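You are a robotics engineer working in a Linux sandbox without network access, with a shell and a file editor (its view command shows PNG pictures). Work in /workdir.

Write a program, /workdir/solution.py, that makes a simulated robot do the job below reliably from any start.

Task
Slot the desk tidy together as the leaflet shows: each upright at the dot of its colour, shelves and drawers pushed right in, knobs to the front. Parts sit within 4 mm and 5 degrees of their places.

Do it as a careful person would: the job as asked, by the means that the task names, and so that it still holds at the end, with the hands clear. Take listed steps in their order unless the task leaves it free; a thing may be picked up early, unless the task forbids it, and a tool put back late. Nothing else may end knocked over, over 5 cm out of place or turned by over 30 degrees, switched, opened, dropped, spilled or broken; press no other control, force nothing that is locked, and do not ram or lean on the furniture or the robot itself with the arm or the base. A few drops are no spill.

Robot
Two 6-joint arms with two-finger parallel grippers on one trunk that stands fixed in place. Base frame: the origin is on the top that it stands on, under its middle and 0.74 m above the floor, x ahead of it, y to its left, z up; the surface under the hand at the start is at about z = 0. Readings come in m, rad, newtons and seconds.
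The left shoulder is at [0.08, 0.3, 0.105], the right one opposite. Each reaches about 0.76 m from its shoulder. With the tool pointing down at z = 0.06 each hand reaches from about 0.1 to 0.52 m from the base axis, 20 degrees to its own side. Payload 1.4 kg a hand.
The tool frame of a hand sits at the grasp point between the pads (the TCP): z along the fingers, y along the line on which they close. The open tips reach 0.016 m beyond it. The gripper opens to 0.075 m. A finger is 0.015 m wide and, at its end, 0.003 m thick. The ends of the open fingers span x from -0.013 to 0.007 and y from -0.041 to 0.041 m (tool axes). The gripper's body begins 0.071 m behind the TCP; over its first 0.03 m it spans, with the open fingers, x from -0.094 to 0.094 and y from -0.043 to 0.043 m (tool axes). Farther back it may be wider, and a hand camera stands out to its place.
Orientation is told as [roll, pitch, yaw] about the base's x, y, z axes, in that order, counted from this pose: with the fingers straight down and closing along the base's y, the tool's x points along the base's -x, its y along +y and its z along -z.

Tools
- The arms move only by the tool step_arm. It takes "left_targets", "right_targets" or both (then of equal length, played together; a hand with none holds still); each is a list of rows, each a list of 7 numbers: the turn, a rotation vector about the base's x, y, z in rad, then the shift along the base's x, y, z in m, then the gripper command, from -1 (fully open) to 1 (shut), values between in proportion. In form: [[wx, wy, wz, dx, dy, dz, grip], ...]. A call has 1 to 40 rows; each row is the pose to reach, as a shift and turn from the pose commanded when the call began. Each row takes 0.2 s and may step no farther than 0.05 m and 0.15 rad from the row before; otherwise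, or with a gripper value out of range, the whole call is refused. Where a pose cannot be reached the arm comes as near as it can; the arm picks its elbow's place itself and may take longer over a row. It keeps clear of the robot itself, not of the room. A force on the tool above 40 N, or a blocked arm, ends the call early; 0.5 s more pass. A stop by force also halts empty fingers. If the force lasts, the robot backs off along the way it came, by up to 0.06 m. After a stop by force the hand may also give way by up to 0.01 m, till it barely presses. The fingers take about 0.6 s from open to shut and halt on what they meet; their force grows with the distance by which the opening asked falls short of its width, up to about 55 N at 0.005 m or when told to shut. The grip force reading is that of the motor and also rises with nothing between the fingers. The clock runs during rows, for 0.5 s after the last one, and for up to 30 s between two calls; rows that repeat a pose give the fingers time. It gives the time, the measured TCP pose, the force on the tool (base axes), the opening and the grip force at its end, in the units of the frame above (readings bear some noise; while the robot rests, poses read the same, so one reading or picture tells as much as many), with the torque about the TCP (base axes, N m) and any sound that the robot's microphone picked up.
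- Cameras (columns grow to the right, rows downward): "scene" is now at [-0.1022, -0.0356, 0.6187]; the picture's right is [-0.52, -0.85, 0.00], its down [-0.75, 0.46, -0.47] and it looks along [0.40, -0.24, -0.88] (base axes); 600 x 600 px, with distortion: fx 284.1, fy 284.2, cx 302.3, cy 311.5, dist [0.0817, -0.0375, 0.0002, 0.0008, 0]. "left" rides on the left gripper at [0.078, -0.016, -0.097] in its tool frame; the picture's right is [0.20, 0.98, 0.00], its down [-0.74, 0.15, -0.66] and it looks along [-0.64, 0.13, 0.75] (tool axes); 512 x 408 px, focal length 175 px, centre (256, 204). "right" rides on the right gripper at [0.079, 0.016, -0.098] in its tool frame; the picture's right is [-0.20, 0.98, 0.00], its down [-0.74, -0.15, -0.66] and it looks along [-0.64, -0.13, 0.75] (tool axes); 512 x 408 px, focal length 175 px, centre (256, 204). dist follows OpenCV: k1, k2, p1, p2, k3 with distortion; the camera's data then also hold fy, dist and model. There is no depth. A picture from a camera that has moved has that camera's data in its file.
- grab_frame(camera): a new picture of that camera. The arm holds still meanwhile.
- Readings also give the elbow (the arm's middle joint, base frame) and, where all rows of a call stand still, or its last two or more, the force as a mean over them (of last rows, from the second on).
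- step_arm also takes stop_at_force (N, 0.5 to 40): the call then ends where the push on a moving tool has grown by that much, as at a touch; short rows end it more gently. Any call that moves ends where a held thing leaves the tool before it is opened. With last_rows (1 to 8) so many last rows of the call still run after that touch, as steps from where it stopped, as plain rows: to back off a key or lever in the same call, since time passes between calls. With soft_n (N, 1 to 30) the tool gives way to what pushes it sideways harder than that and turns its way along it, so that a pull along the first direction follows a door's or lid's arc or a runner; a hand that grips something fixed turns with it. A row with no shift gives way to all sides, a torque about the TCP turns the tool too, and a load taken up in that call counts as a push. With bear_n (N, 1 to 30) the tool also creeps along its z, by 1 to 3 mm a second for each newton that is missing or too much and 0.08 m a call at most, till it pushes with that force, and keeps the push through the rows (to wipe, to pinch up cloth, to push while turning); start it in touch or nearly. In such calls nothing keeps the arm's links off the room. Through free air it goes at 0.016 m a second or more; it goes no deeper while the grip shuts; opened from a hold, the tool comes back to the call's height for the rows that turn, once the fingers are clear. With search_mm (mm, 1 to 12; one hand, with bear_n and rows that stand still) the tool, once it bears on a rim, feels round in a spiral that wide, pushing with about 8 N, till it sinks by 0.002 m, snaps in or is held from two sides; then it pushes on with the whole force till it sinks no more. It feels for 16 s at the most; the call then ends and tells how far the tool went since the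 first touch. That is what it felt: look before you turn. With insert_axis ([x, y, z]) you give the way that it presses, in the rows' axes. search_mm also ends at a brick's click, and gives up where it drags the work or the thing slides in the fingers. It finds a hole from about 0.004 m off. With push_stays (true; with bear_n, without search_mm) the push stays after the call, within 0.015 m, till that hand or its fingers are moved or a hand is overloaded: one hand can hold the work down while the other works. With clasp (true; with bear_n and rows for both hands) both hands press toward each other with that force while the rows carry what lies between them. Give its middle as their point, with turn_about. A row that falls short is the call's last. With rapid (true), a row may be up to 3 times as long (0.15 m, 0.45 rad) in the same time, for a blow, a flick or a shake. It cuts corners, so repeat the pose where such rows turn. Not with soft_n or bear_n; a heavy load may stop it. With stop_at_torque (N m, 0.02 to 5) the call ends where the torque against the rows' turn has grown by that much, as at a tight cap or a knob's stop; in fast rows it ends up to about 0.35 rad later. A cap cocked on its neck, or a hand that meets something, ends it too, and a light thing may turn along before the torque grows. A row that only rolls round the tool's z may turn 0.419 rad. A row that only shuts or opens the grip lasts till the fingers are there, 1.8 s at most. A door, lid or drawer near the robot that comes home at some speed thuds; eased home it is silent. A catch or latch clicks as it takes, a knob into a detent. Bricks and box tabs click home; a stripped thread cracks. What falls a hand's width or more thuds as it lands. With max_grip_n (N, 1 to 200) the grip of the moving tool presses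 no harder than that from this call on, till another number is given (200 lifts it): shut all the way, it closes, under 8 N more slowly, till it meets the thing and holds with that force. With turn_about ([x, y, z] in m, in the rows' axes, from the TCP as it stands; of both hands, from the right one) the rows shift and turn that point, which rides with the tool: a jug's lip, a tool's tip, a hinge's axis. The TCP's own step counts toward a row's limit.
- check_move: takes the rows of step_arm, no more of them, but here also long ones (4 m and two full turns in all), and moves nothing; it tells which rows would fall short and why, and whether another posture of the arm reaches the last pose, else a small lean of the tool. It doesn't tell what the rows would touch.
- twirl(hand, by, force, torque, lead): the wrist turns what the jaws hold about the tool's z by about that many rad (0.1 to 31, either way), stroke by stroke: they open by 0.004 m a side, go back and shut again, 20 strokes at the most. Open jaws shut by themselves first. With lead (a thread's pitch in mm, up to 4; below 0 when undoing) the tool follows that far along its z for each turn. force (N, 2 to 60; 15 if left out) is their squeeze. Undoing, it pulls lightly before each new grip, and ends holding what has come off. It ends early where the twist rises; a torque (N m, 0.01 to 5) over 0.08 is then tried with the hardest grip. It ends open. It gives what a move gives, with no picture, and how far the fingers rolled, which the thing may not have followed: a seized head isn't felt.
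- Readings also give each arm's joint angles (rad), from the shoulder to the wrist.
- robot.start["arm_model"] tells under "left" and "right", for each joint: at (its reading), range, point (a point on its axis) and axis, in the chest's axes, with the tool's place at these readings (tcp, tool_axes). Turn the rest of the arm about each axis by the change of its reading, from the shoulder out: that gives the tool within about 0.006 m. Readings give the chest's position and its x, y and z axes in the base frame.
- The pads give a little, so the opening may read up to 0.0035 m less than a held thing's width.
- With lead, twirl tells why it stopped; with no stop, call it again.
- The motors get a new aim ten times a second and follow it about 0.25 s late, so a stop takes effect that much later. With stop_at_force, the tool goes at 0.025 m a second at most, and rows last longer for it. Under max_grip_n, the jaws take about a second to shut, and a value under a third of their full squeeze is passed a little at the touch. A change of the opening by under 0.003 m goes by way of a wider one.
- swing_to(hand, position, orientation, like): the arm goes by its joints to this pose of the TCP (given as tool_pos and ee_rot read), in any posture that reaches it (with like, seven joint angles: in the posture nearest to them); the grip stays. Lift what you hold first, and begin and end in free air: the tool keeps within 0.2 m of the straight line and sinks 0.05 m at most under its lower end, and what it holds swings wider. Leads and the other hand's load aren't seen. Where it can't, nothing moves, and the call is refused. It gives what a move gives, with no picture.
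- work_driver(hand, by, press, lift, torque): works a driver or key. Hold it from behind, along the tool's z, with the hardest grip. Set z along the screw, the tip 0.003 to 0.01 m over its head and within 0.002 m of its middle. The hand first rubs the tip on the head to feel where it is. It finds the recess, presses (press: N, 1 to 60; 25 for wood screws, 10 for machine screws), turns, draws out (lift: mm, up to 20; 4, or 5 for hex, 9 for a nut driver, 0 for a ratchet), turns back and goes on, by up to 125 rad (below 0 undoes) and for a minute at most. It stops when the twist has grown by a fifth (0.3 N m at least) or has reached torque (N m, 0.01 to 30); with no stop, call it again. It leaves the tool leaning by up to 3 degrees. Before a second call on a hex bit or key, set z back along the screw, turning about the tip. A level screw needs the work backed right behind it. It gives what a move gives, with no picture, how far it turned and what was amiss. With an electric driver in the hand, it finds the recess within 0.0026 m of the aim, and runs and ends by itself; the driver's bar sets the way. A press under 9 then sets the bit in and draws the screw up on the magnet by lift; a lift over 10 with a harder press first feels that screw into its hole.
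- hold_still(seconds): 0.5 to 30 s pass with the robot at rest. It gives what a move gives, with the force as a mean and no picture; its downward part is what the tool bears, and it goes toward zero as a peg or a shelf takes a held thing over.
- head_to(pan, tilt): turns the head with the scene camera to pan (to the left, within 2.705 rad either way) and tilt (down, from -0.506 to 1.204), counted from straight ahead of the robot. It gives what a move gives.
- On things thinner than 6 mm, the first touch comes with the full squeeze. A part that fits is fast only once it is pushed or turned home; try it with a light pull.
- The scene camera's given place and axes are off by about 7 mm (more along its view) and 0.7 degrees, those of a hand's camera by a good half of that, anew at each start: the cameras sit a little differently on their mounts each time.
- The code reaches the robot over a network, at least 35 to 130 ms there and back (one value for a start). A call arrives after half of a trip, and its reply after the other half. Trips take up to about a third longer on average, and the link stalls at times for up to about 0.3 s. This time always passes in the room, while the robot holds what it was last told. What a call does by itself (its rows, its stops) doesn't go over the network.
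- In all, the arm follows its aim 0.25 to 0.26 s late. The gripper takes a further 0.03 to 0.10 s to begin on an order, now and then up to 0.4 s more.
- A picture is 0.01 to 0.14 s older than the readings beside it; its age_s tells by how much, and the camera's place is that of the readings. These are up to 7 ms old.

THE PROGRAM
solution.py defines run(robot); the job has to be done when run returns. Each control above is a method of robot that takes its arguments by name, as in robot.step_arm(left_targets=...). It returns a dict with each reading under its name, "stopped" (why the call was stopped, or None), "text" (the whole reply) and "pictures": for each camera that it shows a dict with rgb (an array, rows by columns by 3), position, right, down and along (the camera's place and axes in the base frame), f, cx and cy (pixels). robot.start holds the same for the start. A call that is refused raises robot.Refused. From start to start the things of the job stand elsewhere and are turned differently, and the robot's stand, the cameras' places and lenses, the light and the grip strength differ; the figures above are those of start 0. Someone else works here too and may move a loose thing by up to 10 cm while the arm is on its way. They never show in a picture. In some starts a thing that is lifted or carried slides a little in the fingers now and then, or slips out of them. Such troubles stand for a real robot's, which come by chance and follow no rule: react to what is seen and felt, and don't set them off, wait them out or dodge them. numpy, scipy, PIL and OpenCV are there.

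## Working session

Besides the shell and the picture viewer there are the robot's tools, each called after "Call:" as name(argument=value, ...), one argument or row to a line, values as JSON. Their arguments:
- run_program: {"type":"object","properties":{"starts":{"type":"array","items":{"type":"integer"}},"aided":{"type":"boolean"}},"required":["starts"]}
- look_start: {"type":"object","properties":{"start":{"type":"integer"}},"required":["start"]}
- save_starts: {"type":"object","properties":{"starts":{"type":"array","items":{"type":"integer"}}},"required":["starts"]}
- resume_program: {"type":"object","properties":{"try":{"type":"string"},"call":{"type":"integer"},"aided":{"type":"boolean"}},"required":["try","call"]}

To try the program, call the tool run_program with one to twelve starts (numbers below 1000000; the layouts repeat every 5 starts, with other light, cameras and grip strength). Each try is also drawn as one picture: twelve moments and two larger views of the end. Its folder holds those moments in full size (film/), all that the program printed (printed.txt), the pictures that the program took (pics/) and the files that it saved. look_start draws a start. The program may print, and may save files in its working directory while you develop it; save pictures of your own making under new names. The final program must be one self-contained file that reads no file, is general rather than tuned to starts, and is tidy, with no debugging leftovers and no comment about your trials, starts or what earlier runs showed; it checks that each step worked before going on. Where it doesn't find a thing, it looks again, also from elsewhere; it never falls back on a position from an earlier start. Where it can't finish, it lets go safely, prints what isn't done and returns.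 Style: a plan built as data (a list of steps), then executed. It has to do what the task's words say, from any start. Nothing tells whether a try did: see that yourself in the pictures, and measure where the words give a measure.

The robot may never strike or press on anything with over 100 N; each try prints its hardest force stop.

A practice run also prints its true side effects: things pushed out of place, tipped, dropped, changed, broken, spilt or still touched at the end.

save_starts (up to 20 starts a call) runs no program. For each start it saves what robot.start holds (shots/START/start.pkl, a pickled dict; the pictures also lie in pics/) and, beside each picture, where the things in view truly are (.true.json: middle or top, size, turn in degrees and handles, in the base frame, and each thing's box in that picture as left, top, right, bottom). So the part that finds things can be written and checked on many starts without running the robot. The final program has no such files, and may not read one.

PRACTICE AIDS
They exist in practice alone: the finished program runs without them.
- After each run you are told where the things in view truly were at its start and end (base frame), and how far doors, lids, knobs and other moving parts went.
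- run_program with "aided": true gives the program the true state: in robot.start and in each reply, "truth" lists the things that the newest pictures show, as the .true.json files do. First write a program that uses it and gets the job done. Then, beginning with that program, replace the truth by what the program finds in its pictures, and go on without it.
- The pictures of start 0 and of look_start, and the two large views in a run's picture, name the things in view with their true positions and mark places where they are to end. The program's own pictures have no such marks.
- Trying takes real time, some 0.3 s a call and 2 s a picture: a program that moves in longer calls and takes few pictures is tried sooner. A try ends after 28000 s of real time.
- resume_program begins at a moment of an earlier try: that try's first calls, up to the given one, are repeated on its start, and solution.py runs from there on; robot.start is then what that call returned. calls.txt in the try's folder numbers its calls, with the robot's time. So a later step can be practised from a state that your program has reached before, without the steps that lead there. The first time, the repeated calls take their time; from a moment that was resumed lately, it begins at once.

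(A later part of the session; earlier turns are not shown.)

```bash
cd /workdir; sed -n 440,990p /tmp/final_try.py
```

```text
TABLE = np.array([(0.05, -0.93), (0.56, 0.93)])
HEADINGS = np.arange(-84, 90, 12) * DEG
SURE, LIKELY = 0.72, 0.41


class View:
    """A picture with its lens, and the camera's pose as read and as believed."""

    def __init__(self, picture):
        self.rgb = cv2.GaussianBlur(picture["rgb"].astype(np.float32), (0, 0), 0.5)
        self.focal = np.array([picture["f"], picture.get("fy", picture["f"])])
        self.centre = np.array([picture["cx"], picture["cy"]]) - 0.5
        self.dist = np.array(picture.get("dist", np.zeros(5)), float)
        axes = Rotation.from_matrix(np.c_[picture["right"], picture["down"], picture["along"]])
        self.read = frame(axes.as_matrix(), picture["position"])
        self.pose = self.read.copy()
        self.size = np.array(self.rgb.shape[1::-1])
        self.blind = np.zeros(self.rgb.shape[:2], bool)

    def pixels(self, points):
        """Where points given in the camera's frame fall in the picture."""
        flat = points[..., :2] / np.maximum(points[..., 2:], 1e-3)
        if self.dist.any():
            k1, k2, p1, p2, _ = self.dist
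            x, y = flat[..., 0], flat[..., 1]
            r2 = np.minimum(x * x + y * y, 2.0)
            scale = 1 + k1 * r2 + k2 * r2 * r2
            flat = np.stack([x * scale + 2 * p1 * x * y + p2 * (r2 + 2 * x * x),
                             y * scale + 2 * p2 * x * y + p1 * (r2 + 2 * y * y)], axis=-1)
        return flat * self.focal + self.centre

    def pixels_per_mm(self, point):
        return MM * self.focal[0] / norm(self.pose[:3, 3] - point)

    def rays(self, pixels):
        """Directions in the camera's frame, with a depth of one."""
        flat = (np.asarray(pixels, float) - self.centre) / self.focal
        if self.dist.any():
            flat = cv2.undistortPoints(flat.reshape(-1, 1, 2), np.eye(3), self.dist).reshape(flat.shape)
        return np.concatenate([flat, np.ones(flat.shape[:-1] + (1,))], axis=-1)

    def shows(self, pixels, border=2):
        inside = np.all((pixels > border) & (pixels < self.size - 1 - border), axis=-1)
        column, row = np.moveaxis(np.clip(np.round(pixels), 0, self.size - 1).astype(int), -1, 0)
        return inside & ~self.blind[row, column]

    def colours(self, pixels):
        mesh = pixels.reshape(len(pixels), -1, 2).astype(np.float32)
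        found = cv2.remap(self.rgb, mesh, None, cv2.INTER_CUBIC, borderMode=cv2.BORDER_REPLICATE)
        return found.reshape(pixels.shape[:-1] + (3,))

    def covered(self, lumps, rim):
        """The pixels that convex lumps (sets of points in the base frame) cover, widened by a rim."""
        mask = np.zeros(self.blind.shape, np.uint8)
        for lump in lumps:
            local = apply(inverse(self.pose), lump)
            if local[:, 2].max() > 0.01:
                pixels = np.clip(self.pixels(local[local[:, 2] > 0.01]), -3000, 3000)
                cv2.fillConvexPoly(mask, cv2.convexHull(pixels.round().astype(np.int32)), 1)
        return cv2.dilate(mask, np.ones((2 * rim + 1,) * 2, np.uint8)) > 0

    @cached_property
    def likeness(self):
        """How much each pixel looks like each paint, with the light judged by the table's wood."""
        tint = np.log(self.rgb + 8)
        wood = (np.diff(tint, axis=2) < -0.15).all(2) & ~self.blind
        if wood.sum() > 2000:
            tint += np.log(np.add(PAINTS["table"], 8)) - np.median(tint[wood], axis=0)
        likeness = []
        for name, rgb in PAINTS.items():
            miss = tint - np.log(np.add(rgb, 8), dtype=np.float32)
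            light = miss.mean(2)
            hue = np.sum((miss - light[..., None]) ** 2, axis=2) / (0.12 if name in SLOT_X else 0.08) ** 2
            likeness.append(np.exp(-0.5 * (hue + ((light - np.clip(light, -1.1, 0.4)) / 0.15) ** 2)))
        return np.stack(likeness, axis=-1)

    def read_off(self, layers, points, hidden):
        """The values of some layers of this picture at points of the base frame; zero where these cannot be seen."""
        local = apply(inverse(self.pose), points)
        pixels = self.pixels(local)
        column, row = np.moveaxis(np.clip(np.round(pixels), 0, self.size - 1).astype(int), -1, 0)
        seen = (local[..., 2] > 0.03) & self.shows(pixels) & ~hidden[row, column]
        return layers[row, column] * seen[..., None]

    def likeness_at(self, points, hidden):
        return self.read_off(self.likeness, points, hidden)


def sketch(bodies, eye, size=36):
    """The points that an eye sees on some bodies, their paints, and points on the table all round them."""
    corners = np.concatenate([apply(pose, shape.hull.corners) for shape, pose in bodies])
    shadow = eye + (corners - eye) * eye[2] / np.maximum(eye[2] - corners[:, 2:], 0.2 * eye[2])
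    ground = grid(*np.linspace(shadow.min(0) - 0.02, shadow.max(0) + 0.02, size).T[:2], [0.0])
    reach, _, paint, _ = cast(bodies, eye, ground - eye)
    hit = paint >= 0
    near = cv2.dilate(hit.reshape(size, size).astype(np.uint8), np.ones((5, 5))).ravel() > 0
    random = np.random.default_rng(0)
    on, off = (random.permutation(np.flatnonzero(chosen))[:count] for chosen, count in ((hit, 140), (near & ~hit, 90)))
    return eye + (ground - eye)[on] * reach[on, None], paint[on], ground[off]


def colour_votes(likeness, paints, around):
    """How much the likenesses speak for paints at points on a thing, or for bare table at points around it."""
    table = likeness[..., PAINT_INDEX["table"]]
    if around:
        return table - likeness[..., np.setdiff1d(paints, PAINT_INDEX["pine"])].max(-1, initial=0)
    return np.take_along_axis(likeness, np.broadcast_to(paints, table.shape)[..., None], -1)[..., 0] - table


def likely_spots(view, bodies, hidden, area, count):
    """The spots in an area of the table (two corners) at which the colours of rigidly joined bodies show best."""
    cell, pad = 8 * MM, 42
    xs, ys = (np.arange(round(low / cell) - pad, round(high / cell) + pad) * cell for low, high in zip(*area))
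    points, paints, _ = sketch(bodies, np.array([0, -0.25, 0.7]))
    ring = sketch(bodies, 5 * Z)[2]
    levels = np.round(points[:, 2] / 0.012).astype(int)
    planes = {level: view.likeness_at(grid(xs, ys, [0.012 * level]).reshape(len(xs), len(ys), 3), hidden)
              for level in {0, *levels}}
    layers = {key: colour_votes(planes[key[0]], key[1], False) / len(points) for key in set(zip(levels, paints))}
    bare = np.maximum(*(colour_votes(planes[level], paints, True) for level in (0, levels.max())))
    maps = [layers[key] for key in zip(levels, paints)] + [bare / len(ring)] * len(ring)
    score = np.zeros((len(HEADINGS), len(xs) - 2 * pad, len(ys) - 2 * pad), np.float32)
    for total, yaw in zip(score, HEADINGS):
        cells = np.clip(np.round(apply(spin(z=yaw), np.r_[points, ring])[:, :2] / cell).astype(int), -pad, pad) + pad
        for layer, (i, j) in zip(maps, cells):
            total += layer[i:i + total.shape[0], j:j + total.shape[1]]
    score, spots = score.max(0), []
    for _ in range(count):
        i, j = np.unravel_index(score.argmax(), score.shape)
        spots.append((xs[i + pad], ys[j + pad]))
        score[max(i - 4, 0):i + 5, max(j - 4, 0):j + 5] = -np.inf
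    return spots


def likely_places(view, bodies, hidden, area, count):
    """Poses on the table at which the bodies' silhouette best suits the picture, each with its score."""
    moves, places = grid(*[np.arange(-5, 6) * 5 * MM] * 2, [0.0]), []
    for (x, y), yaw in product(likely_spots(view, bodies, hidden, area, 4), HEADINGS):
        place = on_table(x, y, yaw)
        points, paints, ring = sketch([(shape, place @ pose) for shape, pose in bodies], view.pose[:3, 3])
        if len(points) > 20:
            own, bare = (colour_votes(view.likeness_at(dots + moves[:, None], hidden), paints, around).mean(1)
                         for dots, around in ((points, False), (ring, True)))
            score = np.minimum((own + bare) / 2, 1.5 * own)
            places.append((score.max(), shift(*moves[score.argmax()]) @ place))
    return sorted(places, key=itemgetter(0), reverse=True)[:count]


def evolve(merit, seeds, rounds):
    """The best amounts by some merit, drawn ever closer round the best so far; rounds gives (setting, draws)."""
    random, spread = np.random.default_rng(0), 1.0
    for setting, draws in rounds:
        tries = seeds[random.integers(len(seeds), size=draws)]
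        tries = np.r_[seeds, 0 * seeds[:1], tries + spread * random.normal(size=tries.shape)]
        seeds, spread = tries[np.argsort(-merit(tries, setting))[:12]], spread * 0.42
    return seeds[0]


def likely_bearing(view, groups, twists):
    """The amounts of some twists of the camera with which groups of bodies best suit the picture's colours."""
    points, paints, ring = map(np.concatenate, zip(*[sketch(group, view.pose[:3, 3]) for group in groups]))

    def merit(tries, _):
        motions = np.array([screw(-twists @ amounts) for amounts in tries])
        own, bare = (colour_votes(view.likeness_at(apply_each(motions, dots), view.blind), paints[::3], around).sum(1)
                     for dots, around in ((points[::3], False), (ring[::3], True)))
        return own + bare - 0.5 * np.sum(tries ** 2, axis=1)

    return evolve(merit, np.zeros((1, twists.shape[1])), [(None, 400)] * 4)


class Silhouette:
    """Tells for many poses how well a shape would cover what shows in its paints, apart from some known lumps."""

    def __init__(self, views, shape, lumps):
        self.shape, self.sheets = shape, []
        own, wood = [shape.paint, shape.prisms[-1].paint], [PAINT_INDEX["table"], PAINT_INDEX["pine"]]
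        for view in views:
            votes = view.likeness[..., own].max(-1) - view.likeness[..., wood].max(-1) - 0.2
            self.sheets.append((view, votes[..., None], view.covered(lumps, 2)))

    def votes(self, points):
        return np.array([view.read_off(votes, points, hidden)[..., 0] for view, votes, hidden in self.sheets])

    def merit(self, poses, count):
        dots, normals = self.shape.hull.patches(count)
        points, normals = apply_each(poses, dots), normals @ poses[:, :3, :3].transpose(0, 2, 1)
        rays = np.array([points - view.pose[:3, 3] for view, _, _ in self.sheets])
        facing = np.abs(np.sum(rays * normals, axis=-1)) / norm(rays)
        lowest = apply_each(poses, self.shape.hull.corners)[..., 2].min(1)
        return np.mean(facing * self.votes(points), axis=(0, 2)) - 5 * np.abs(lowest - np.clip(lowest, 0, 0.02))

    def refined(self, poses, spreads, kept):
        """The best of some poses and of others drawn ever closer round them."""
        random, middle = np.random.default_rng(0), self.shape.middle
        for spread in spreads:
            steps = spread * random.normal(size=(len(poses), 15, 6)).reshape(-1, 6)
            turns = Rotation.from_rotvec(steps[:, 3:] / norm(middle - self.shape.bounds[0]))
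            moves = frames(turns.as_matrix(), steps[:, :3])
            poses = np.r_[poses, np.repeat(poses, 15, axis=0) @ shift(*middle) @ moves @ shift(*-middle)]
            poses = poses[np.argsort(-self.merit(poses, 150))[:kept]]
        return poses

    def likely_poses(self, area):
        """The best poses over an area of the table (two corners), with the shape also turned over in each way."""
        random, count, middle = np.random.default_rng(0), 20000, self.shape.middle
        spots = grid(*[np.arange(low, high, 0.008) for low, high in zip(*area)], np.arange(0.005, 0.1, 0.01))
        chance = np.maximum(self.votes(spots).mean(0), 0.01) ** 4
        poses = frames(Rotation.random(count, random_state=0).as_matrix(),
                       random.choice(spots, count, p=chance / chance.sum())) @ shift(*-middle)
        lowest = apply_each(poses, self.shape.hull.corners)[..., 2].min(1)
        poses[:, 2, 3] += np.clip(lowest, 0, 0.02) - lowest
        poses = self.refined(poses[np.argsort(-self.merit(poses, 40))[:200]], (0.01, 0.006), 100)
        for _ in range(4):
            for start in self.shape.flips(poses[0]):
                yield self.refined(start[None], (0.006, 0.004, 0.002, 0.001), 8)[0]
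            corners = np.sort(apply_each(poses, grid(*self.shape.bounds.T)), axis=1)
            poses = poses[np.argsort(np.abs(corners - corners[0]).mean((1, 2)) < 0.008, kind="stable")]


def freedom(pivot, shifts_mm, turns_deg):
    """Twists (columns) for shifts along and turns about the axes of a pivot pose, each one spread large."""
    axes, origin = pivot[:3, :3].T, pivot[:3, 3]
    twists = np.r_[np.c_[axes, 0 * axes] * MM, np.c_[cross(origin, axes), axes] * DEG]
    spreads = np.r_[np.broadcast_to(shifts_mm, 3), np.broadcast_to(turns_deg, 3)].astype(float)
    return (twists * spreads[:, None])[spreads > 0].T


def screw(twist):
    """The motion that a twist leads to."""
    move, rotation = twist[:3], twist[3:]
    bent = cross(rotation, move)
    return frame(turn(rotation), move + bent / 2 + cross(rotation, bent) / 6)


def unscrew(motion):
    """The twist that leads to a small motion."""
    rotation = turn_vector(motion)
    return np.r_[motion[:3, 3] - cross(rotation, motion[:3, 3]) / 2, rotation]


class Outline:
    """The visible edge points of some bodies in a view, and the picture's edges found across each."""

    def __init__(self, view, bodies, others, reach):
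        eye = inverse(view.pose)
        bodies = [(shape, eye @ pose) for shape, pose in bodies]
        scene = bodies + [(shape, eye @ pose) for shape, pose in others]
        points = np.concatenate([apply(pose, shape.points) for shape, pose in bodies])
        tangents = np.concatenate([shape.tangents @ pose[:3, :3].T for shape, pose in bodies])
        pixels = view.pixels(points)
        along = view.pixels(points + tangents * Shape.SPACING) - pixels
        length = norm(along) + 1e-9
        thinned = np.diff(np.floor(np.cumsum(np.minimum(length / 2.5, 1))), prepend=0) > 0
        keep = np.flatnonzero(thinned & (points[:, 2] > 0.03) & view.shows(pixels))
        keep = keep[(1 - cast(scene, np.zeros(3), points[keep])[0]) * norm(points[keep]) < 0.4 * MM]
        self.view, self.count = view, len(keep)
        self.points, self.pixels = points[keep], pixels[keep]
        along = along[keep] / length[keep, None]
        self.normals = along[:, ::-1] * (1, -1)
        if self.count:
            self.find_edges(along, self.expected_contrast(scene, eye), reach)

    def expected_contrast(self, scene, eye):
        """The change of log colour across each edge; none where the background is unknown."""
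        up, height = eye[:3, 2], self.view.pose[2, 3]
        rays = self.view.rays(np.r_[self.pixels + 0.6 * self.normals, self.pixels - 0.6 * self.normals])
        _, normal, paint, _ = cast(scene, np.zeros(3), rays)
        colour = PAINT_RGB[paint] * (0.58 + 0.42 * np.maximum(normal @ up, -0.3))[:, None]
        ground = apply(self.view.pose, rays * (height / np.maximum(-rays @ up, 1e-6))[:, None])
        on_top = (paint < 0) & np.all((ground[:, :2] > TABLE[0]) & (ground[:, :2] < TABLE[1]), axis=1)
        colour[paint < 0] = np.nan
        colour[on_top] = PAINTS["table"]
        return np.nan_to_num(np.log(colour[:self.count] / colour[self.count:]))

    def find_edges(self, along, contrast, reach):
        steps = np.arange(-reach - 1, reach + 1.01, 0.5)
        lines = self.pixels[:, None] + steps[None, :, None] * self.normals[:, None]
        colour = np.maximum(sum(self.view.colours(lines + k * along[:, None]) for k in (-1, 0, 1)) / 3, 0)
        slope = norm(colour[:, 2:] - colour[:, :-2]) * self.view.shows(lines[:, 1:-1], 0)
        before, peak, after = slope[:, :-2], slope[:, 1:-1], slope[:, 2:]
        place = steps[2:-2] + 0.25 * (after - before) / np.maximum(2 * peak - before - after, 1e-6)
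        size = peak * 170 / (colour[:, 2:-2].mean(2) + 35)
        strength = np.where((peak >= before) & (peak > after) & (peak > 3.5), 1 - 150 / (size ** 2 + 150), 0)
        change = np.log((colour[:, 4:] + 8) / (colour[:, :-4] + 8))
        light = contrast.mean(1, keepdims=True)
        hue = norm(contrast - light)[:, None]
        same_hue = np.clip(np.einsum("nsc,nc->ns", change, contrast - light) / (0.2 * hue ** 2 + 1e-9), 0, 1)
        same_light = (change.sum(2) * light > 0) | (np.abs(light) < np.where(hue > 0.2, 0.6, 0.3))
        strength *= np.where(hue > 0.2, same_hue, 1) * same_light
        best = np.argsort(-strength, axis=1)[:, :2 + reach // 2]
        self.weight = np.clip(np.hypot(hue / 0.45, light / 0.7), 0.2, 1)[:, 0]
        self.strength = np.take_along_axis(strength, best, 1)
        self.offset = np.where(self.strength > 0, np.take_along_axis(place, best, 1), 1e3)

    def travel(self, motion):
        """How far each point goes across its edge, in pixels, if the bodies move so in the camera's frame."""
        return np.sum((self.view.pixels(apply(motion, self.points)) - self.pixels) * self.normals, axis=1)

    def slopes(self, twists):
        return np.stack([self.travel(screw(twist * 0.01)) * 100 for twist in twists.T], axis=1)

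    def support(self, travel, width):
        """Each point's best edge: how well it fits, and how far off it lies."""
        miss = self.offset - travel[:, None]
        match = self.strength * np.exp(-0.5 * (miss / width) ** 2)
        best = match.argmax(1)
        rows = np.arange(self.count)
        return match[rows, best], miss[rows, best]

    def search(self, twists, reach, start):
        """The amounts of the twists that lay the most points on edges."""
        slopes = self.slopes(twists).astype(np.float32)
        steps = np.arange(-reach - 1, reach + 1.01, 0.5)
        rows = (np.arange(self.count) * len(steps)).astype(np.int32)

        def merit(tries, width):
            match = self.strength[:, None] * np.exp(-0.5 * ((self.offset[:, None] - steps[:, None]) / width) ** 2)
            table = (match.max(2) * self.weight[:, None]).ravel()
            cells = np.clip(2 * (tries.astype(np.float32) @ slopes.T + reach + 1) + 0.5, 0, len(steps) - 1)
            score = table[cells.astype(np.int32) + rows].sum(1) / self.weight.sum()
            return score - 0.004 * np.sum((tries + start) ** 2, axis=1)

        return evolve(merit, -start[None], ((2.0, 2500), (1.6, 800), (1.2, 600), (0.9, 500), (0.8, 400)))


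class HeldOutline(Outline):
    """The outline of a part in the fingers: its shading is unknown, and its few cross edges tell the most."""

    def expected_contrast(self, scene, eye):
        return np.zeros((self.count, 3))

    def find_edges(self, along, contrast, reach):
        super().find_edges(along, contrast, reach)
        rarity = np.sum((self.normals @ self.normals.T) ** 8, axis=1) ** -0.75
        self.weight = 0.6 * rarity / rarity.mean()


class ShadedOutline(Outline):
    """The outline of a part in the tidy, where shadows may turn light and dark round."""

    def expected_contrast(self, scene, eye):
        contrast = super().expected_contrast(scene, eye)
        return contrast - 0.5 * contrast.mean(1, keepdims=True)


class Fit:
    """Lays the edges of rigidly joined bodies on those of a picture.

    twists (base frame) tell how the bodies may lie off their given poses. motion is the correction,
    quality the share of the visible outline that was found, and count the number of points on it.
    """

    def __init__(self, view, bodies, twists, others=(), reach=10, traced=Outline):
        eye = inverse(view.pose)
        rotation = eye[:3, :3]
        turns = rotation @ twists[3:]
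        local = np.r_[rotation @ twists[:3] + cross(eye[:3, 3], turns.T).T, turns]
        self.amounts = np.zeros(twists.shape[1])
        self.motion, self.quality, self.count = np.eye(4), 0.0, 0
        self.doubt = twists @ twists.T
        for span in ([reach] if reach > 3 else []) + [3, 2]:
            outline = traced(view, [(shape, self.motion @ pose) for shape, pose in bodies], others, span)
            if outline.count < 12:
                self.quality = 0.0
                return
            step = outline.search(local, span, self.amounts) if span > 3 else 0 * self.amounts
            slopes = outline.slopes(local)
            for width in (1.0, 0.8, 0.6, 0.5) if span > 2 else (0.5, 0.45, 0.4):
                match, miss = outline.support(outline.travel(screw(local @ step)), width)
                weighted = slopes.T * match * outline.weight / 0.6 ** 2
                firmness = weighted @ slopes + np.eye(len(step))
                step = step + np.linalg.solve(firmness, weighted @ np.clip(miss, -3, 3) - self.amounts - step)
            self.amounts = self.amounts + step
            self.motion = screw(twists @ step) @ self.motion
        match, _ = outline.support(outline.travel(screw(local @ step)), 0.8)
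        self.outline, self.match, self.count = outline, match, outline.count
        self.quality = np.average(match, weights=outline.weight)
        self.doubt = twists @ np.linalg.solve(firmness, twists.T)

    @property
    def is_likely(self):
        """Whether more of the outline was found than chance gives; a long outline gains less by chance."""
        return self.quality > np.interp(self.count, (400, 800), (0.41, 0.3))


def mark_votes(view, body, others):
    """From -1 to 1: whether a body's marks show in a picture about where they should; hidden ones tell nothing."""
    (shape, pose), eye, votes = body, view.pose[:3, 3], []
    for mark in shape.prisms:
        if mark.paint != shape.paint:
            points = apply(pose, mark.inner_points())
            _, _, paint, owner = cast([body, *others], eye, points - eye)
            size = 3 + 2 * round(3 * view.pixels_per_mm(points[0]))
            near = cv2.dilate(view.likeness[..., mark.paint], np.ones((size, size)))[..., None]
            votes += list(view.read_off(2 * near - 1, points, view.blind)[:, 0] * (paint == mark.paint) * (owner == 0))
    return np.mean(votes or 0)


def likely_lie(views, body, others, lumps, area, steadiness):
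    """The share found of the outline of a body that has tumbled from its pose, and the pose that suits best.

    steadiness is how much each radian of turning counts against a pose.
    """
    shape, before = body
    silhouette = Silhouette(views, shape, lumps)

    def judged(pose):
        plainest = sorted(views, key=lambda view: Outline(view, [(shape, pose)], others, 2).count)[-2:]
        qualities = []
        for view, spread in zip(cycle(plainest), (6, 6, 5, 5)):
            pivot = pose @ shift(*shape.middle)
            fit = Fit(view, [(shape, pose)], freedom(pivot, spread, spread / 2), others,
                      round(4 + 2.5 * spread * view.pixels_per_mm(pivot[:3, 3])))
            pose = fit.motion @ pose if fit.quality > LIKELY else pose
            qualities.append(fit.quality)
        quality, marks = np.mean(qualities[2:]), np.mean([mark_votes(view, (shape, pose), others) for view in views])
        score = quality + 0.3 * marks + silhouette.merit(pose[None], 150)[0] - steadiness * turn_between(before, pose)
        return score, quality, pose

    best = max(map(judged, [before, *silhouette.likely_poses(area)]), key=itemgetter(0))[2]
    return max(map(judged, shape.flips(best)), key=itemgetter(0))[1:]


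# ---------------------------------------------------------------- the arm's geometry

JOINT_RANGE = np.array([[-2.583, -1.536, 0.035, -1.536, 0.035, -2.06], [3.019, 2.06, 3.054, 1.536, 3.107, 2.06]])
JOINT_LEVER = np.array([0.4, 0.45, 0.4, 0.28, 0.22, 0.12])
TOOL_DOWN = np.diag([-1.0, 1.0, -1.0])
UPPER_ARM, FOREARM, WRIST_DROP = 0.264, np.array([0.245, 0.0, 0.06]), 0.074
TOOL_FROM_WRIST = np.array([0.044, 0.0, 0.1662])
HAND_WEIGHT_AT = np.array([-0.056, 0.0, -0.107, 1.0])
FRICTION = np.array([3.5, 8.1, 8.4, 11.1, 9.7, 9.5]) * 1e-3
FRICTION_PER_LEVER = np.array([0, 23.5, 23.5, 42, 42, 42]) * 1e-3
STIFFNESS = np.array([80, 80, 80, 10, 10, 10.0])
HOME = np.array([0.02, 0.43, 1.33, 1.39, 1.57, 0.02])
COLUMN = Hull(np.r_[grid((-90, 55), (-55, 55), (-105, 35)), grid([85], (-25, 25), (-105, -5))] * MM)


def about(axis, angles):
    """Rotation matrices about one of the three axes."""
    first, second = (axis + 1) % 3, (axis + 2) % 3
    matrix = np.zeros(np.shape(angles) + (3, 3))
    matrix[..., axis, axis] = 1
    matrix[..., first, first] = matrix[..., second, second] = np.cos(angles)
    matrix[..., second, first] = np.sin(angles)
    matrix[..., first, second] = -np.sin(angles)
    return matrix


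class Linkage:
    """Six joint readings to a tool pose and back, for one or many at a time.

    The joints truly stand off their readings by offsets. The tool's place is read about right in the HOME
    posture all the same, so the foot shifts to make up for them there.
    """

    def __init__(self, hand):
        self.side = 1 if hand == "left" else -1
        self.foot, self.offsets = np.array([0.06, 0.3 * self.side, 0.105]), np.zeros(6)

    @property
    def column(self):
        return COLUMN, shift(*self.foot)

    def correct(self, amounts):
        """Adds to the offsets (six amounts, degrees) and to the tool's misplacement at HOME (three, mm)."""
        before = self.pose(HOME)
        self.offsets = self.offsets + amounts[:6] * DEG
        self.foot = self.foot + (before - self.pose(HOME))[:3, 3] + amounts[6:] * MM

    def corrections(self, joints):
        """How the hand moves for each amount of a correction (columns)."""
        twists, at_home = self.twists(joints), self.twists(HOME)
        twists[:3] -= at_home[:3] + cross(at_home[3:].T, self.pose(HOME)[:3, 3]).T
        return np.c_[twists * DEG, np.eye(6, 3) * MM]

    def unfold(self, joints):
        """The tool's pose, and the places of the shoulder, the elbow and the two wrist joints."""
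        q = np.moveaxis(joints + self.offsets, -1, 0)
        swung = about(2, -self.side * q[0])
        wrist = swung @ about(1, q[1] + q[2] + q[3] - np.pi)
        places = [self.foot + 0.02 * swung[..., 0]]
        places.append(places[-1] + UPPER_ARM * (swung @ about(1, q[1]))[..., 2])
        places.append(places[-1] + swung @ about(1, q[1] + q[2] - np.pi / 2) @ FOREARM)
        places.append(places[-1] - WRIST_DROP * wrist[..., 2])
        pose = np.zeros(q.shape[1:] + (4, 4))
        pose[..., :3, :3] = wrist @ about(0, self.side * (q[4] - np.pi / 2)) @ about(2, self.side * q[5]) @ TOOL_DOWN
        pose[..., :3, 3] = places[-1] + pose[..., :3, :3] @ TOOL_FROM_WRIST
        pose[..., 3, 3] = 1
        return pose, np.stack(places, axis=-2)

    def pose(self, joints):
        return self.unfold(joints)[0]

    def twists(self, joints):
        """How the hand moves for a small turn of each joint (columns)."""
        change = (self.pose(joints + 1e-6 * np.eye(6)) @ inverse(self.pose(joints)) - np.eye(4)) / 1e-6
        return change[:, [0, 1, 2, 2, 0, 1], [3, 3, 3, 1, 2, 0]].T

    def levers(self, joints, point):
        """How a point of the tool moves for a small turn of each joint (columns)."""
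        twists = self.twists(joints)
        return twists[:3] + cross(twists[3:].T, apply(self.pose(joints), point)).T

    def friction(self, joints):
        """By how much each joint's command has to lead it: the more, the more of the arm's weight it bears."""
        poses, places = self.unfold(joints + 1e-6 * np.eye(7, 6))
        heights = poses[:, 2] @ HAND_WEIGHT_AT + 1.1 * places[:, 1, 2]
        return FRICTION + FRICTION_PER_LEVER * np.abs(heights[:6] - heights[6]) / 1e-6

    def joints(self, pose):
        """The joint readings at a pose; not-a-number where the arm is too short."""
        wrist = pose[..., :3, 3] - pose[..., :3, :3] @ TOOL_FROM_WRIST - self.foot
        swing = np.arctan2(wrist[..., 1], wrist[..., 0])
        local = about(2, -swing) @ pose[..., :3, :3] @ TOOL_DOWN
        pitch = np.arctan2(local[..., 0, 2], local[..., 2, 2])
        out = norm(wrist[..., :2]) - 0.02 + WRIST_DROP * np.sin(pitch)
        up = wrist[..., 2] + WRIST_DROP * np.cos(pitch)
        span, lower = np.hypot(out, up), norm(FOREARM)
        with np.errstate(invalid="ignore"):
            raised = np.arccos((UPPER_ARM ** 2 + span ** 2 - lower ** 2) / (2 * UPPER_ARM * span))
            bent = np.arccos((span ** 2 - UPPER_ARM ** 2 - lower ** 2) / (2 * UPPER_ARM * lower))
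        shoulder, elbow = np.arctan2(out, up) - raised, bent + np.arctan2(FOREARM[2], FOREARM[0])
        return np.stack([-self.side * swing, shoulder, elbow, pitch + np.pi - shoulder - elbow,
                         np.pi / 2 - self.side * np.arcsin(np.clip(local[..., 1, 2], -1, 1)),
                         self.side * np.arctan2(local[..., 1, 0], local[..., 1, 1])], axis=-1) - self.offsets

    def eased(self, pose, room=0.06):
        """The pose, leaned more or less outward about its tool point, as little as gives the joints some room."""
        outward = (pose[:3, 3] - self.foot) * (1, 1, 0)
        axes = about(2, np.array([0, 40, -40]) * DEG) @ cross(outward, Z) / norm(outward)
        poses = np.array([frame(turn(axis * lean * DEG) @ pose[:3, :3], pose[:3, 3])
                          for lean in range(21) for axis in axes])
        return poses[np.argmax(np.minimum(leeway(self.joints(poses)), room))]


def leeway(joints):
    """How far the nearest joint is from the end of its travel or the arm from full stretch, in rad."""
    room = np.minimum(joints - JOINT_RANGE[0], JOINT_RANGE[1] - joints)
    room[..., 2] = np.minimum(room[..., 2], joints[..., 2] - 0.5)
    return np.nan_to_num(room.min(-1), nan=-1.0)


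# ---------------------------------------------------------------- the things on the table, and ways round them

class Ground:
    """The carrier of a part that lies as it fell."""

    pose = np.eye(4)
```

```bash
cd /workdir; sed -n 990,1560p /tmp/final_try.py
```

```text
    pose = np.eye(4)


class Thing:
    """Something that stands on the table, sits in another thing, is held by an arm or lies on the Ground.

    seat is its pose in its carrier, or as the last picture showed it; place is the best guess from all
    pictures of where it stands on the table.
    """

    def __init__(self, name, shape):
        self.name, self.shape = name, shape
        self.carrier, self.seat, self.place = None, None, None

    def put(self, carrier, seat):
        self.carrier, self.seat = carrier, seat
        self.place = flattened(seat) if carrier is None else None

    def correct(self, amounts):
        if self.place is not None:
            self.put(None, screw(self.twists @ amounts) @ self.place)

    @property
    def twists(self):
        return freedom(self.place, (1, 1, 0), (0, 0, 1))

    @property
    def pose(self):
        return self.seat if self.carrier is None else self.carrier.pose @ self.seat

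    @property
    def root(self):
        return self.carrier.root if isinstance(self.carrier, Thing) else self

    @property
    def middle(self):
        return apply(self.pose, self.shape.middle)

    @property
    def corners(self):
        return apply(self.pose, self.shape.hull.corners)

    @property
    def body(self):
        return self.shape, self.pose

    @property
    def obstacle(self):
        return self.shape.hull, self.pose


def rod(first, last, radius):
    """A hull round a straight stretch."""
    ball = np.r_[np.eye(3), -np.eye(3), grid(*[(-0.6, 0.6)] * 3)] * radius
    return Hull(np.r_[first + ball, last + ball])


LINK_RADIUS, CAMERA_RADIUS, FAR = 0.045, 0.022, 0.04
CAMERA_STALK = np.array([-0.02, 0, -0.13])
TRUNK = [rod(0 * Z, 0.04 * Z, 0.06), rod(0.04 * Z, np.array([-0.12, 0, 0.6]), 0.04)]
WALL = Hull(grid((0.72, 0.9), (-1.5, 1.5), (0, 1.5)))
UNSEEN = Hull(grid((0.15, 0.55), (-1, 1), (0, 0.15)))
LEAFLET_PROFILE = ((0.505, 0), (0.6, 0.27), (0.8, 0.27), (0.8, 0))


def leaflet_zone(right, left):
    """The room that the leaflet would take along a stretch of the table's back."""
    return Hull(np.array([(x, y, z) for x, z in LEAFLET_PROFILE for y in (right, left)]))


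def leaflet_zones(view):
    """The zones at the table's back where a picture does not show bare wood."""
    ys = np.arange(-1, 1, 0.02)
    wood = view.likeness_at(grid(np.arange(0.55, 0.68, 0.02), ys, [0.0]), view.blind)[:, PAINT_INDEX["table"]]
    covered = np.sort(wood.reshape(-1, len(ys)), axis=0)[-2] < 0.5
    ends = np.flatnonzero(np.diff(np.r_[0, covered, 0])).reshape(-1, 2)
    return [leaflet_zone(ys[first] - 0.05, ys[last - 1] + 0.05) for first, last in ends]


@cache
def gripper_hulls(opening_mm):
    return [Hull(lump) for lump in gripper_lumps(opening_mm * MM)]


@cache
def gripper_skin(opening_mm):
    """Points all over the fingers and the gripper's body, in the tool's frame."""
    return np.concatenate([hull.dots((7 if hull.bounds[0, 2] > -0.07 else 16) * MM)
                           for hull in gripper_hulls(opening_mm)])


def gaps_to(obstacles, points, radius=0):
    """For each of some (hull, pose) pairs: the least distance to each row of points with their radii."""
    gaps, radius = np.full((len(obstacles), len(points)), FAR), np.broadcast_to(radius, points.shape[1])
    by_axis = np.ascontiguousarray(np.moveaxis(points, -1, 0), np.float32)
    reach = (radius + FAR).astype(np.float32)
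    for least, (hull, pose) in zip(gaps, obstacles):
        corners, inside = apply(pose, hull.corners).astype(np.float32), True
        for values, low, high in zip(by_axis, corners.min(0), corners.max(0)):
            inside = inside & (values > low - reach) & (values < high + reach)
        row, point = np.nonzero(inside)
        if len(row):
            np.minimum.at(least, row, hull.distance(apply(inverse(pose), points[row, point])) - radius[point])
    return gaps


class Sweep:
    """How near an arm, with its fingers at some opening and its load, comes to the table and some obstacles."""

    def __init__(self, arm, obstacles, opening, load=()):
        self.link, self.obstacles = arm.link, obstacles
        skin = [gripper_skin(round(opening / MM))] + [apply(seat, shape.hull.dots(12 * MM)) for shape, seat in load]
        self.skin = np.concatenate(skin + [np.linspace(arm.mount[:3, 3], CAMERA_STALK, 4)])
        self.radius = np.r_[np.zeros(len(self.skin) - 4), [CAMERA_RADIUS] * 4, [LINK_RADIUS] * 13]

    def gaps(self, joints):
        """The distances to each obstacle, the arm's own column and the table (rows), for rows of joint angles."""
        pose, places = self.link.unfold(joints)
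        steps = np.linspace(0, 1, 6)[:, None]
        points = np.concatenate([apply_each(pose, self.skin),
                                 places[:, :1] + steps[1:] * (places[:, 1:2] - places[:, :1]),
                                 places[:, 1:2] + steps * (places[:, 2:3] - places[:, 1:2]),
                                 places[:, 3:], (places[:, 2:3] + places[:, 3:]) / 2], axis=1)
        own = gaps_to([self.link.column], points[:, :len(self.skin)], self.radius[:len(self.skin)])
        table = (points[..., 2] - self.radius).min(1) + 2 * MM
        return np.vstack([gaps_to(self.obstacles, points, self.radius), own, table])

    def exits(self, joints):
        """Joint angles on straight lines out from a pose: up, and along the gap between the fingers."""
        pose = self.link.pose(joints)
        along = cross(pose[:3, 1], Z)
        poses = [shift(*far * (ahead * along + up * Z)) @ pose @ spin(y=far * lean)
                 for ahead, up in ((0, 1), (1, 0.1), (-1, 0.1), (0.7, 0.7), (-0.7, 0.7))
                 for far in (0.04, 0.1) for lean in (-3, 0, 3)]
        joints = self.link.joints(np.array(poses))
        return joints[leeway(joints) > 0]


class Route:
    """A search for a way through joint space that keeps a margin, or less from what is near at its ends."""

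    def __init__(self, sweep, first, last, margin):
        self.sweep, self.ends, self.margin = sweep, np.array([first, last]), margin
        gaps = sweep.gaps(self.ends)
        self.end_margins = np.minimum(gaps - 3 * MM, gaps / 2)[:, None]
        self.random = np.random.default_rng(0)

    def is_free(self, joints):
        margins = self.end_margins + 0.08 * norm((joints[:, None] - self.ends) * JOINT_LEVER)
        return np.all(self.sweep.gaps(joints) >= np.minimum(margins.min(-1), self.margin), axis=0)

    def joins(self, first, last):
        line = np.linspace(first, last, 2 + int(np.abs(last - first) @ JOINT_LEVER / 0.02))
        return (len(line) <= 8 or self.is_free(line[2::5]).all()) and self.is_free(line).all()

    def grow(self, tree):
        """Adds free branches to a tree, which is a list of ways from its root."""
        tips, count = np.array([way[-1] for way in tree]), 24
        chosen = self.random.integers(len(tree))
        line = self.ends[0] + self.random.uniform(0, 1, (count, 1)) * (self.ends[1] - self.ends[0])
        aims = np.r_[line + self.random.normal((0, -0.3, -0.2, -0.2, 0, 0), (0.4, 0.4, 0.4, 0.6, 0.3, 0.4), (count, 6)),
                     self.sweep.exits(tips[chosen])[::1 if len(tree) == 1 else 2]]
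        parents = norm((aims[:, None] - tips) * JOINT_LEVER).argmin(1)
        parents[count:] = chosen
        steps = np.clip(aims, JOINT_RANGE[0] + 0.04, JOINT_RANGE[1] - 0.04) - tips[parents]
        steps *= np.minimum(1, 0.2 / (np.abs(steps) @ JOINT_LEVER + 1e-9))[:, None]
        lines = tips[parents, None] + np.linspace(0.1, 1, 10)[:, None] * steps[:, None]
        reached = self.is_free(lines.reshape(-1, 6)).reshape(-1, 10).cumprod(1).sum(1)
        grown = [tree[parent] + [line[free - 1]] for parent, line, free in zip(parents, lines, reached) if free > 2]
        tree += grown
        return grown

    def shortened(self, way):
        for _ in range(3):
            points = [*np.linspace(way[:-1], way[1:], 3, endpoint=False, axis=1).reshape(-1, 6), way[-1]]
            way, here = [points[0]], 0
            while here < len(points) - 1:
                farther = range(len(points) - 1, here + 1, -1)
                here = next((k for k in farther if self.joins(points[here], points[k])), here + 1)
                way.append(points[here])
            way = way[::-1]
        return way[::-1]

    def corners(self, rounds):
        """The corners of a free way, or None."""
        if self.joins(*self.ends):
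            return self.ends
        trees = [[[end]] for end in self.ends]
        for side in islice(cycle((0, 1)), rounds):
            grown, others = self.grow(trees[side]), trees[1 - side]
            tips = np.array([way[-1] for way in others])
            for near in [grown[index] for index in self.random.permutation(len(grown))[:8]]:
                far = others[np.argmin(norm((tips - near[-1]) * JOINT_LEVER) + self.random.uniform(0, 0.15, len(tips)))]
                if self.joins(near[-1], far[-1]):
                    return self.shortened((near + far[::-1])[::1 - 2 * side])
        return None


# ---------------------------------------------------------------- moving an arm

WIDEST, BLOCKED = 0.075, 0.01


class Trouble(Exception):
    """A step cannot go on as it was meant to."""


class Blocked(Trouble):
    """An arm has met something that does not give way."""


class Arm:
    """One arm, steered by its joints. told is the linkage as the robot takes it, link as the pictures teach it.

    aim is the command, less the arm's sag. way tells in which direction each joint last moved, and
    shunned lists postures that did not work.
    """

    def __init__(self, robot, hand):
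        self.robot, self.hand = robot, hand
        self.told, self.link = Linkage(hand), Linkage(hand)
        self.take(robot.start)
        self.aim, self.way = self.joints, np.zeros(6)
        self.width, self.shunned = self.opening, np.empty((0, 6))
        self.given_mount = inverse(self.pose) @ View(robot.start["pictures"][hand]).read
        self.mount, self.calibrated = self.given_mount, False

    def take(self, reply):
        rotation = Rotation.from_euler("xyz", reply[self.hand + "_ee_rot"]).as_matrix() @ TOOL_DOWN
        self.joints = self.told.joints(frame(rotation, reply[self.hand + "_tool_pos"]))
        self.opening = reply[self.hand + "_opening"]
        self.force = np.array(reply[self.hand + "_contact_force"])
        self.reply = reply

    @property
    def pose(self):
        return self.link.pose(self.joints)

    @property
    def camera(self):
        return self.pose @ self.mount

    @property
    def twists(self):
        return self.link.corrections(self.joints)

    @property
    def give(self):
        """Twists for how far the camera may be bent away from its pose in free air."""
        return np.c_[freedom(self.camera, 0.7, 0.1), self.link.twists(self.joints) * 0.2 * DEG]

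    def correct(self, amounts):
        self.link.correct(amounts)

    def shun(self, joints):
        self.shunned = np.vstack([self.shunned, joints])

    def send(self, commands):
        """Plays rows of joint angles; tells whether they all ran."""
        commands = list(np.clip(commands, JOINT_RANGE[0] + 0.005, JOINT_RANGE[1] - 0.005))
        while commands:
            rows = [self.aim]
            while commands and len(rows) <= 40:
                step = pose_twist(inverse(self.told.pose(rows[-1])) @ self.told.pose(commands[0]))
                size = max(norm(step[:3]) / 0.042, norm(step[3:]) / 0.13)
                rows.append(commands.pop(0) if size <= 1 else rows[-1] + (commands[0] - rows[-1]) / np.ceil(size))
            start, *poses = self.told.pose(np.array(rows))
            grip = np.clip(1 - 2 * self.width / WIDEST, -1, 1)
            targets = [[*turn_vector(pose @ inverse(start)), *(pose - start)[:3, 3], grip] for pose in poses]
            try:
                self.take(self.robot.step_arm(**{self.hand + "_targets": np.array(targets).tolist()}))
            except self.robot.Refused as refusal:
                raise Trouble(f"the {self.hand} arm refuses a move") from refusal
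            self.aim = rows[-1]
            if self.reply["stopped"] or "out of reach" in self.reply["text"]:
                self.shun(self.aim)
                self.aim, self.way = self.joints, np.zeros(6)
            if self.reply["stopped"]:
                return False
        return True

    def follow(self, path):
        """Goes along rows of joint angles, leading each joint by what its friction swallows."""
        commands, before = [], self.joints
        for joints in path:
            onward = (joints - before) * self.way > 0
            moving = onward | (np.abs(joints - before) > 1.2e-3)
            self.way = np.where(moving, np.sign(joints - before), self.way)
            before = np.where(moving, joints, before)
            commands.append(joints + self.way * self.link.friction(joints))
        return self.send(commands + commands[-1:])

    def move(self, path):
        """Follows a path through free air, and learns the sag from where the joints come to rest."""
        if not self.follow(path):
            raise Blocked(f"the {self.hand} arm was stopped on its way")
        self.aim = np.where(self.way != 0, self.joints + self.way * self.link.friction(self.joints), self.aim)

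    def solve(self, poses):
        joints = self.link.joints(np.array(poses))
        if leeway(joints).min() < -0.08:
            raise Trouble(f"the {self.hand} arm cannot reach there")
        return joints

    def straight(self, pose, step=0.008):
        """Joint angles along the straight line to a pose."""
        start = self.pose
        twist = pose_twist(inverse(start) @ pose)
        count = 1 + int(max(norm(twist[:3]), 0.2 * norm(twist[3:])) / step)
        return self.solve([between(start, pose, (k + 1) / count) for k in range(count)])

    def glide(self, pose, step=0.008):
        self.move(self.straight(pose, step))

    def settle(self, pose, point=(0, 0, 0), tolerance=0.9 * MM):
        """In free air: goes straight to a pose, and again until a point of the tool is there; gives the miss."""
        for try_number in range(4):
            self.glide(pose)
            miss = max(norm(apply(self.pose, point) - apply(pose, point)), 0.12 * turn_between(pose, self.pose))
            if miss < tolerance or (try_number and miss > BLOCKED):
                break
        return miss

    def press(self, poses, point, forces):
        """In touch: goes on from the first of some poses, the soft joints wound up to push at a point of the tool."""
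        path, commands = self.solve(poses), []
        for before, joints, force in zip(path, path[1:], forces[1:]):
            giving = np.linalg.solve(self.link.twists(joints), np.r_[force * 0.3 * MM, 0, 0, 0])
            lead = np.clip((joints - before + giving) / 6e-4, -1, 1) * self.link.friction(joints)
            commands.append(joints + lead + force @ self.link.levers(joints, point) / STIFFNESS)
        self.way = np.zeros(6)
        if not self.send(commands + commands[-1:]):
            raise Blocked(f"the {self.hand} arm was stopped")

    def relax(self):
        self.way = np.zeros(6)
        self.send([self.joints] * 2)

    def set_fingers(self, width):
        if width != self.width:
            self.width = width
            self.send([self.aim] * 3)

    def find_fingers(self, view):
        """Learns from a picture of the open fingers where the camera truly sits."""
        view.pose = self.given_mount
        fingers = [(Wires(finger_lines(self.hand, self.opening)), np.eye(4))]
        fit = Fit(view, fingers, freedom(view.pose, (3, 3, 5), 0.3), reach=30)
        if fit.quality > 0.6:
            self.mount, self.calibrated = inverse(fit.motion) @ self.given_mount, True

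    def look(self):
        view = View(self.robot.grab_frame(camera=self.hand)["pictures"][self.hand])
        self.joints = self.told.joints(view.read @ inverse(self.given_mount))
        if not self.calibrated and self.opening > 0.06:
            self.find_fingers(view)
        view.pose = self.camera
        view.blind = view.covered(apply(self.pose, gripper_lumps(self.opening)), 1)
        return view

    def hulls(self):
        pose, places = self.link.unfold(self.joints)
        links = [rod(first, last, LINK_RADIUS) for first, last in zip(places, places[1:])]
        hand = [*gripper_hulls(round(self.opening / MM)), rod(self.mount[:3, 3], CAMERA_STALK, CAMERA_RADIUS)]
        return [(hull, np.eye(4)) for hull in links] + [(hull, pose) for hull in hand] + [self.link.column]

    def covers(self, view, rim):
        """The pixels of another camera's picture that this arm may hide."""
        return view.covered([apply(pose, hull.corners) for hull, pose in self.hulls()], rim)


class Head:
    """The scene camera, with what the pictures teach about how it sits."""

    def __init__(self, robot, arms):
        self.robot, self.arms = robot, arms
        self.read, self.fix = np.eye(4), np.eye(4)

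    @property
    def camera(self):
        return self.read @ self.fix

    @property
    def twists(self):
        return freedom(self.camera, 1, 1)

    @property
    def give(self):
        return freedom(self.camera, 0.7, 0.1)

    def correct(self, amounts):
        self.fix = self.fix @ twist_pose(amounts * np.repeat((MM, DEG), 3))

    def look(self):
        view = View(self.robot.grab_frame(camera="scene")["pictures"]["scene"])
        self.read = view.read
        view.pose = self.camera
        view.blind = np.any([arm.covers(view, 4) for arm in self.arms], axis=0)
        return view


# ---------------------------------------------------------------- what is known of the table

PARKED = np.array([-0.3, -0.87, 1.9, -0.5, 1.57, 0.0])
PARKED_ARM = Hull(grid((-0.2, 0.14), (0.22, 0.38), (0, 0.7)))
SHELVES = ("shelf 1", "shelf 2", "shelf 3")
STANDING = ("base", "long holder", "short holder", "shelf rest", "pink drawer", "mint drawer", "purple drawer")
SEATED = ((1, 1, 0.3), 0.7), ((4, 4, 1), (2, 2, 3))
UNSEATED = (2, 1.5), (5, 3), (9, 4)


def grip_pose(point, facing, lean):
    """A tool pose at a point (mm): camera facing that way round z, fingers leaning the same way (degrees)."""
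    return at(*point) @ spin(z=facing * DEG) @ spin(y=-lean * DEG) @ frame(TOOL_DOWN)


def hand_room(arm, poses):
    """For many tool poses: the joints' leeway, or less near the robot's own body and in shunned postures."""
    joints = arm.link.joints(poses)
    told, places = arm.told.unfold(np.nan_to_num(joints))
    ends = [pose[..., :3, 3] for pose in (told @ arm.mount, poses @ arm.mount, told)]
    points = np.stack([places[..., 2, :], places[..., 3, :], *ends], axis=-2)
    x, y, z = np.moveaxis(points, -1, 0)
    trunk = np.hypot(x + 0.22 * np.maximum(z - 0.04, 0), y) - np.interp(z, (0.1, 0.13), (0.062, 0.04))
    gaps = np.min([trunk, COLUMN.distance(points - arm.told.foot),
                   PARKED_ARM.distance(points * (1, -arm.link.side, 1))], axis=0)
    gaps -= (LINK_RADIUS, LINK_RADIUS, CAMERA_RADIUS, CAMERA_RADIUS, 0.03)
    shunned = np.any(norm((joints[..., None, :] - arm.shunned) * JOINT_LEVER) < 0.025, axis=-1)
    return np.minimum(np.minimum(leeway(joints), 4 * gaps.min(-1)), np.where(shunned, -0.035, 1))


def unpacked_kit():
    """All things by name, the parts sitting in their holders."""
    shapes = {"base": base_shape(), "back board": board_shape(), "panda rail": rail_shape(),
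              "lemon panel": panel_shape(), "shelf rest": rest_shape(),
              "long holder": Shape([block(-125, 125, -55, 55, 0, 20, "pine")]),
              "short holder": Shape([block(-80, 80, -50, 50, 0, 20, "pine")])}
    for colour, grooves in zip(SLOT_X, ((0, 1), (1, "panel"), ("panel", 2), (2, 0))):
        shapes[colour + " upright"] = upright_shape(colour, *grooves)
    shapes.update({name: shelf_shape() for name in SHELVES})
    shapes.update({paint + " drawer": drawer_shape(paint) for paint in ("pink", "mint", "purple")})
    things = {name: Thing(name, shape) for name, shape in shapes.items()}
    for name, seat in (("lemon panel", at(0, -36, 5)), ("panda rail", at(0, 0, 5)), ("back board", at(0, 36, 0))):
        things[name].put(things["long holder"], seat)
    for colour, x in zip(SLOT_X, (-57, -19, 19, 57)):
        things[colour + " upright"].put(things["short holder"], at(x))
    for name, x in zip(SHELVES, (-88, 0, 88)):
        things[name].put(things["shelf rest"], at(x, 0, 14))
    return things


class Doubt:
    """The joint uncertainty (mm, degrees) of the arms' offsets, the scene camera's seat and the things' places."""

    def __init__(self, spreads):
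        ends = np.cumsum([len(values) for values in spreads.values()])
        self.span = {owner: np.arange(end - len(spreads[owner]), end) for owner, end in zip(spreads, ends)}
        self.matrix = np.diag(np.concatenate(list(spreads.values())) ** 2.0)

    def widen(self, owner, spreads):
        self.matrix[self.span[owner], self.span[owner]] += np.square(spreads)

    def rows(self, eye, thing):
        """How each error would move a thing in the picture of a camera, as twists."""
        rows = np.zeros((6, len(self.matrix)))
        rows[:, self.span[eye]], rows[:, self.span[thing]] = -eye.twists, thing.twists
        return rows

    def spreads(self, owner):
        """Independent corrections (columns), each one spread large."""
        return np.linalg.cholesky(self.matrix[np.ix_(self.span[owner], self.span[owner])])

    def tilt(self, eye):
        """By how many degrees a camera may be turned from its pose."""
        return np.linalg.norm(eye.twists[3:] @ self.spreads(eye)) / np.sqrt(3) / DEG

    def explains(self, eye, thing, twist, noise):
        rows = self.rows(eye, thing)
        return twist @ np.linalg.solve(rows @ self.matrix @ rows.T + noise, twist) < 20

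    def learn(self, eye, thing, twist, noise):
        """Shares out a seen misplacement among its likely causes; a surprising one means that the thing moved."""
        rows = self.rows(eye, thing)
        for spread in (0, 3, 10, 60):
            self.widen(thing, (spread, spread, spread / 2))
            if self.explains(eye, thing, twist, noise):
                break
        else:
            rows[:, self.span[eye]] = 0
        expected = rows @ self.matrix @ rows.T + noise
        gain = np.linalg.solve(expected, rows @ self.matrix).T
        self.matrix = self.matrix - gain @ expected @ gain.T
        for owner, span in self.span.items():
            owner.correct(gain[span] @ twist)


class Bench:
    """The arms, the things, and the looking and travelling that every step needs.

    hold is the hold on the part that is being carried, if any; fitted tells which part each step has put in.
    """

    def __init__(self, robot):
        self.robot = robot
        self.arms = [Arm(robot, hand) for hand in HANDS]
        self.things = unpacked_kit()
        self.base, self.hold, self.fitted = self.things["base"], None, {}
        self.head, self.zones = Head(robot, self.arms), [leaflet_zone(-1, 1)]
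        self.doubt = Doubt({self.head: (6, 6, 9, 0.7, 0.7, 0.7),
                            **{arm: (0.7, 0.7, 1, 3, 2.3, 3.3, 2, 2, 2) for arm in self.arms},
                            **{thing: (0, 0, 0) for thing in self.things.values()}})

    def known(self):
        return [thing for thing in self.things.values() if thing.root.seat is not None]

    def standing(self):
        return [thing for thing in self.known() if thing.carrier is None]

    def carried(self, carrier):
        return [thing for thing in self.things.values() if thing.carrier is carrier]

    def loose(self, names):
        """Those of some parts that are not in the tidy yet."""
        return [self.things[name] for name in names if self.things[name].carrier is not self.base]

    def group(self, root, pose):
        """The bodies of a thing and of what sits in it, if it stood at a pose."""
        return [(root.shape, pose)] + [(thing.shape, pose @ thing.seat) for thing in self.carried(root)]

    def strangers(self, root):
        return [thing.body for thing in self.known() if thing.root is not root]

    def other(self, arm):
        return self.arms[1 - self.arms.index(arm)]

    def obstacles(self, but=()):
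        unseen = [UNSEEN] * (len(self.known()) < len(self.things))
        fixtures = [(hull, np.eye(4)) for hull in (*TRUNK, WALL, *self.zones, *unseen)]
        busy = [hull for arm in self.arms if self.carried(arm) and arm not in but for hull in arm.hulls()]
        return fixtures + busy + [thing.obstacle for thing in self.known() if thing not in but]

    # ------------------------------------------------------------ travelling

    def travel(self, arm, joints):
        load = self.carried(arm)
        sweep = Sweep(arm, self.obstacles(load + self.arms) + self.other(arm).hulls(), max(arm.opening, arm.width),
                      [(thing.shape, thing.seat) for thing in load])
        for margin, rounds in ((0.025, 24), (0.016, 50), (0.009, 120)):
            corners = Route(sweep, arm.joints, joints, margin).corners(rounds)
            if corners is not None:
                break
        else:
            raise Trouble(f"there is no free way for the {arm.hand} arm")
        path = []
        for first, last in zip(corners, corners[1:]):
            count = 4 + int(norm((last - first) * JOINT_LEVER) / 0.026)
            path += list(first + np.sin(np.linspace(0, np.pi / 2, count + 1)[1:, None]) ** 2 * (last - first))
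        arm.move(path)

    def park(self, arm):
        if np.abs(arm.joints - PARKED).max() > 0.15:
            self.travel(arm, PARKED)

    def stand_back(self):
        for arm in self.arms:
            self.park(arm)

    def reach(self, arm, pose):
        """Takes a hand to a pose, or one leaned a little from it, with the other arm out of the way if idle."""
        if not self.carried(self.other(arm)):
            self.park(self.other(arm))
```

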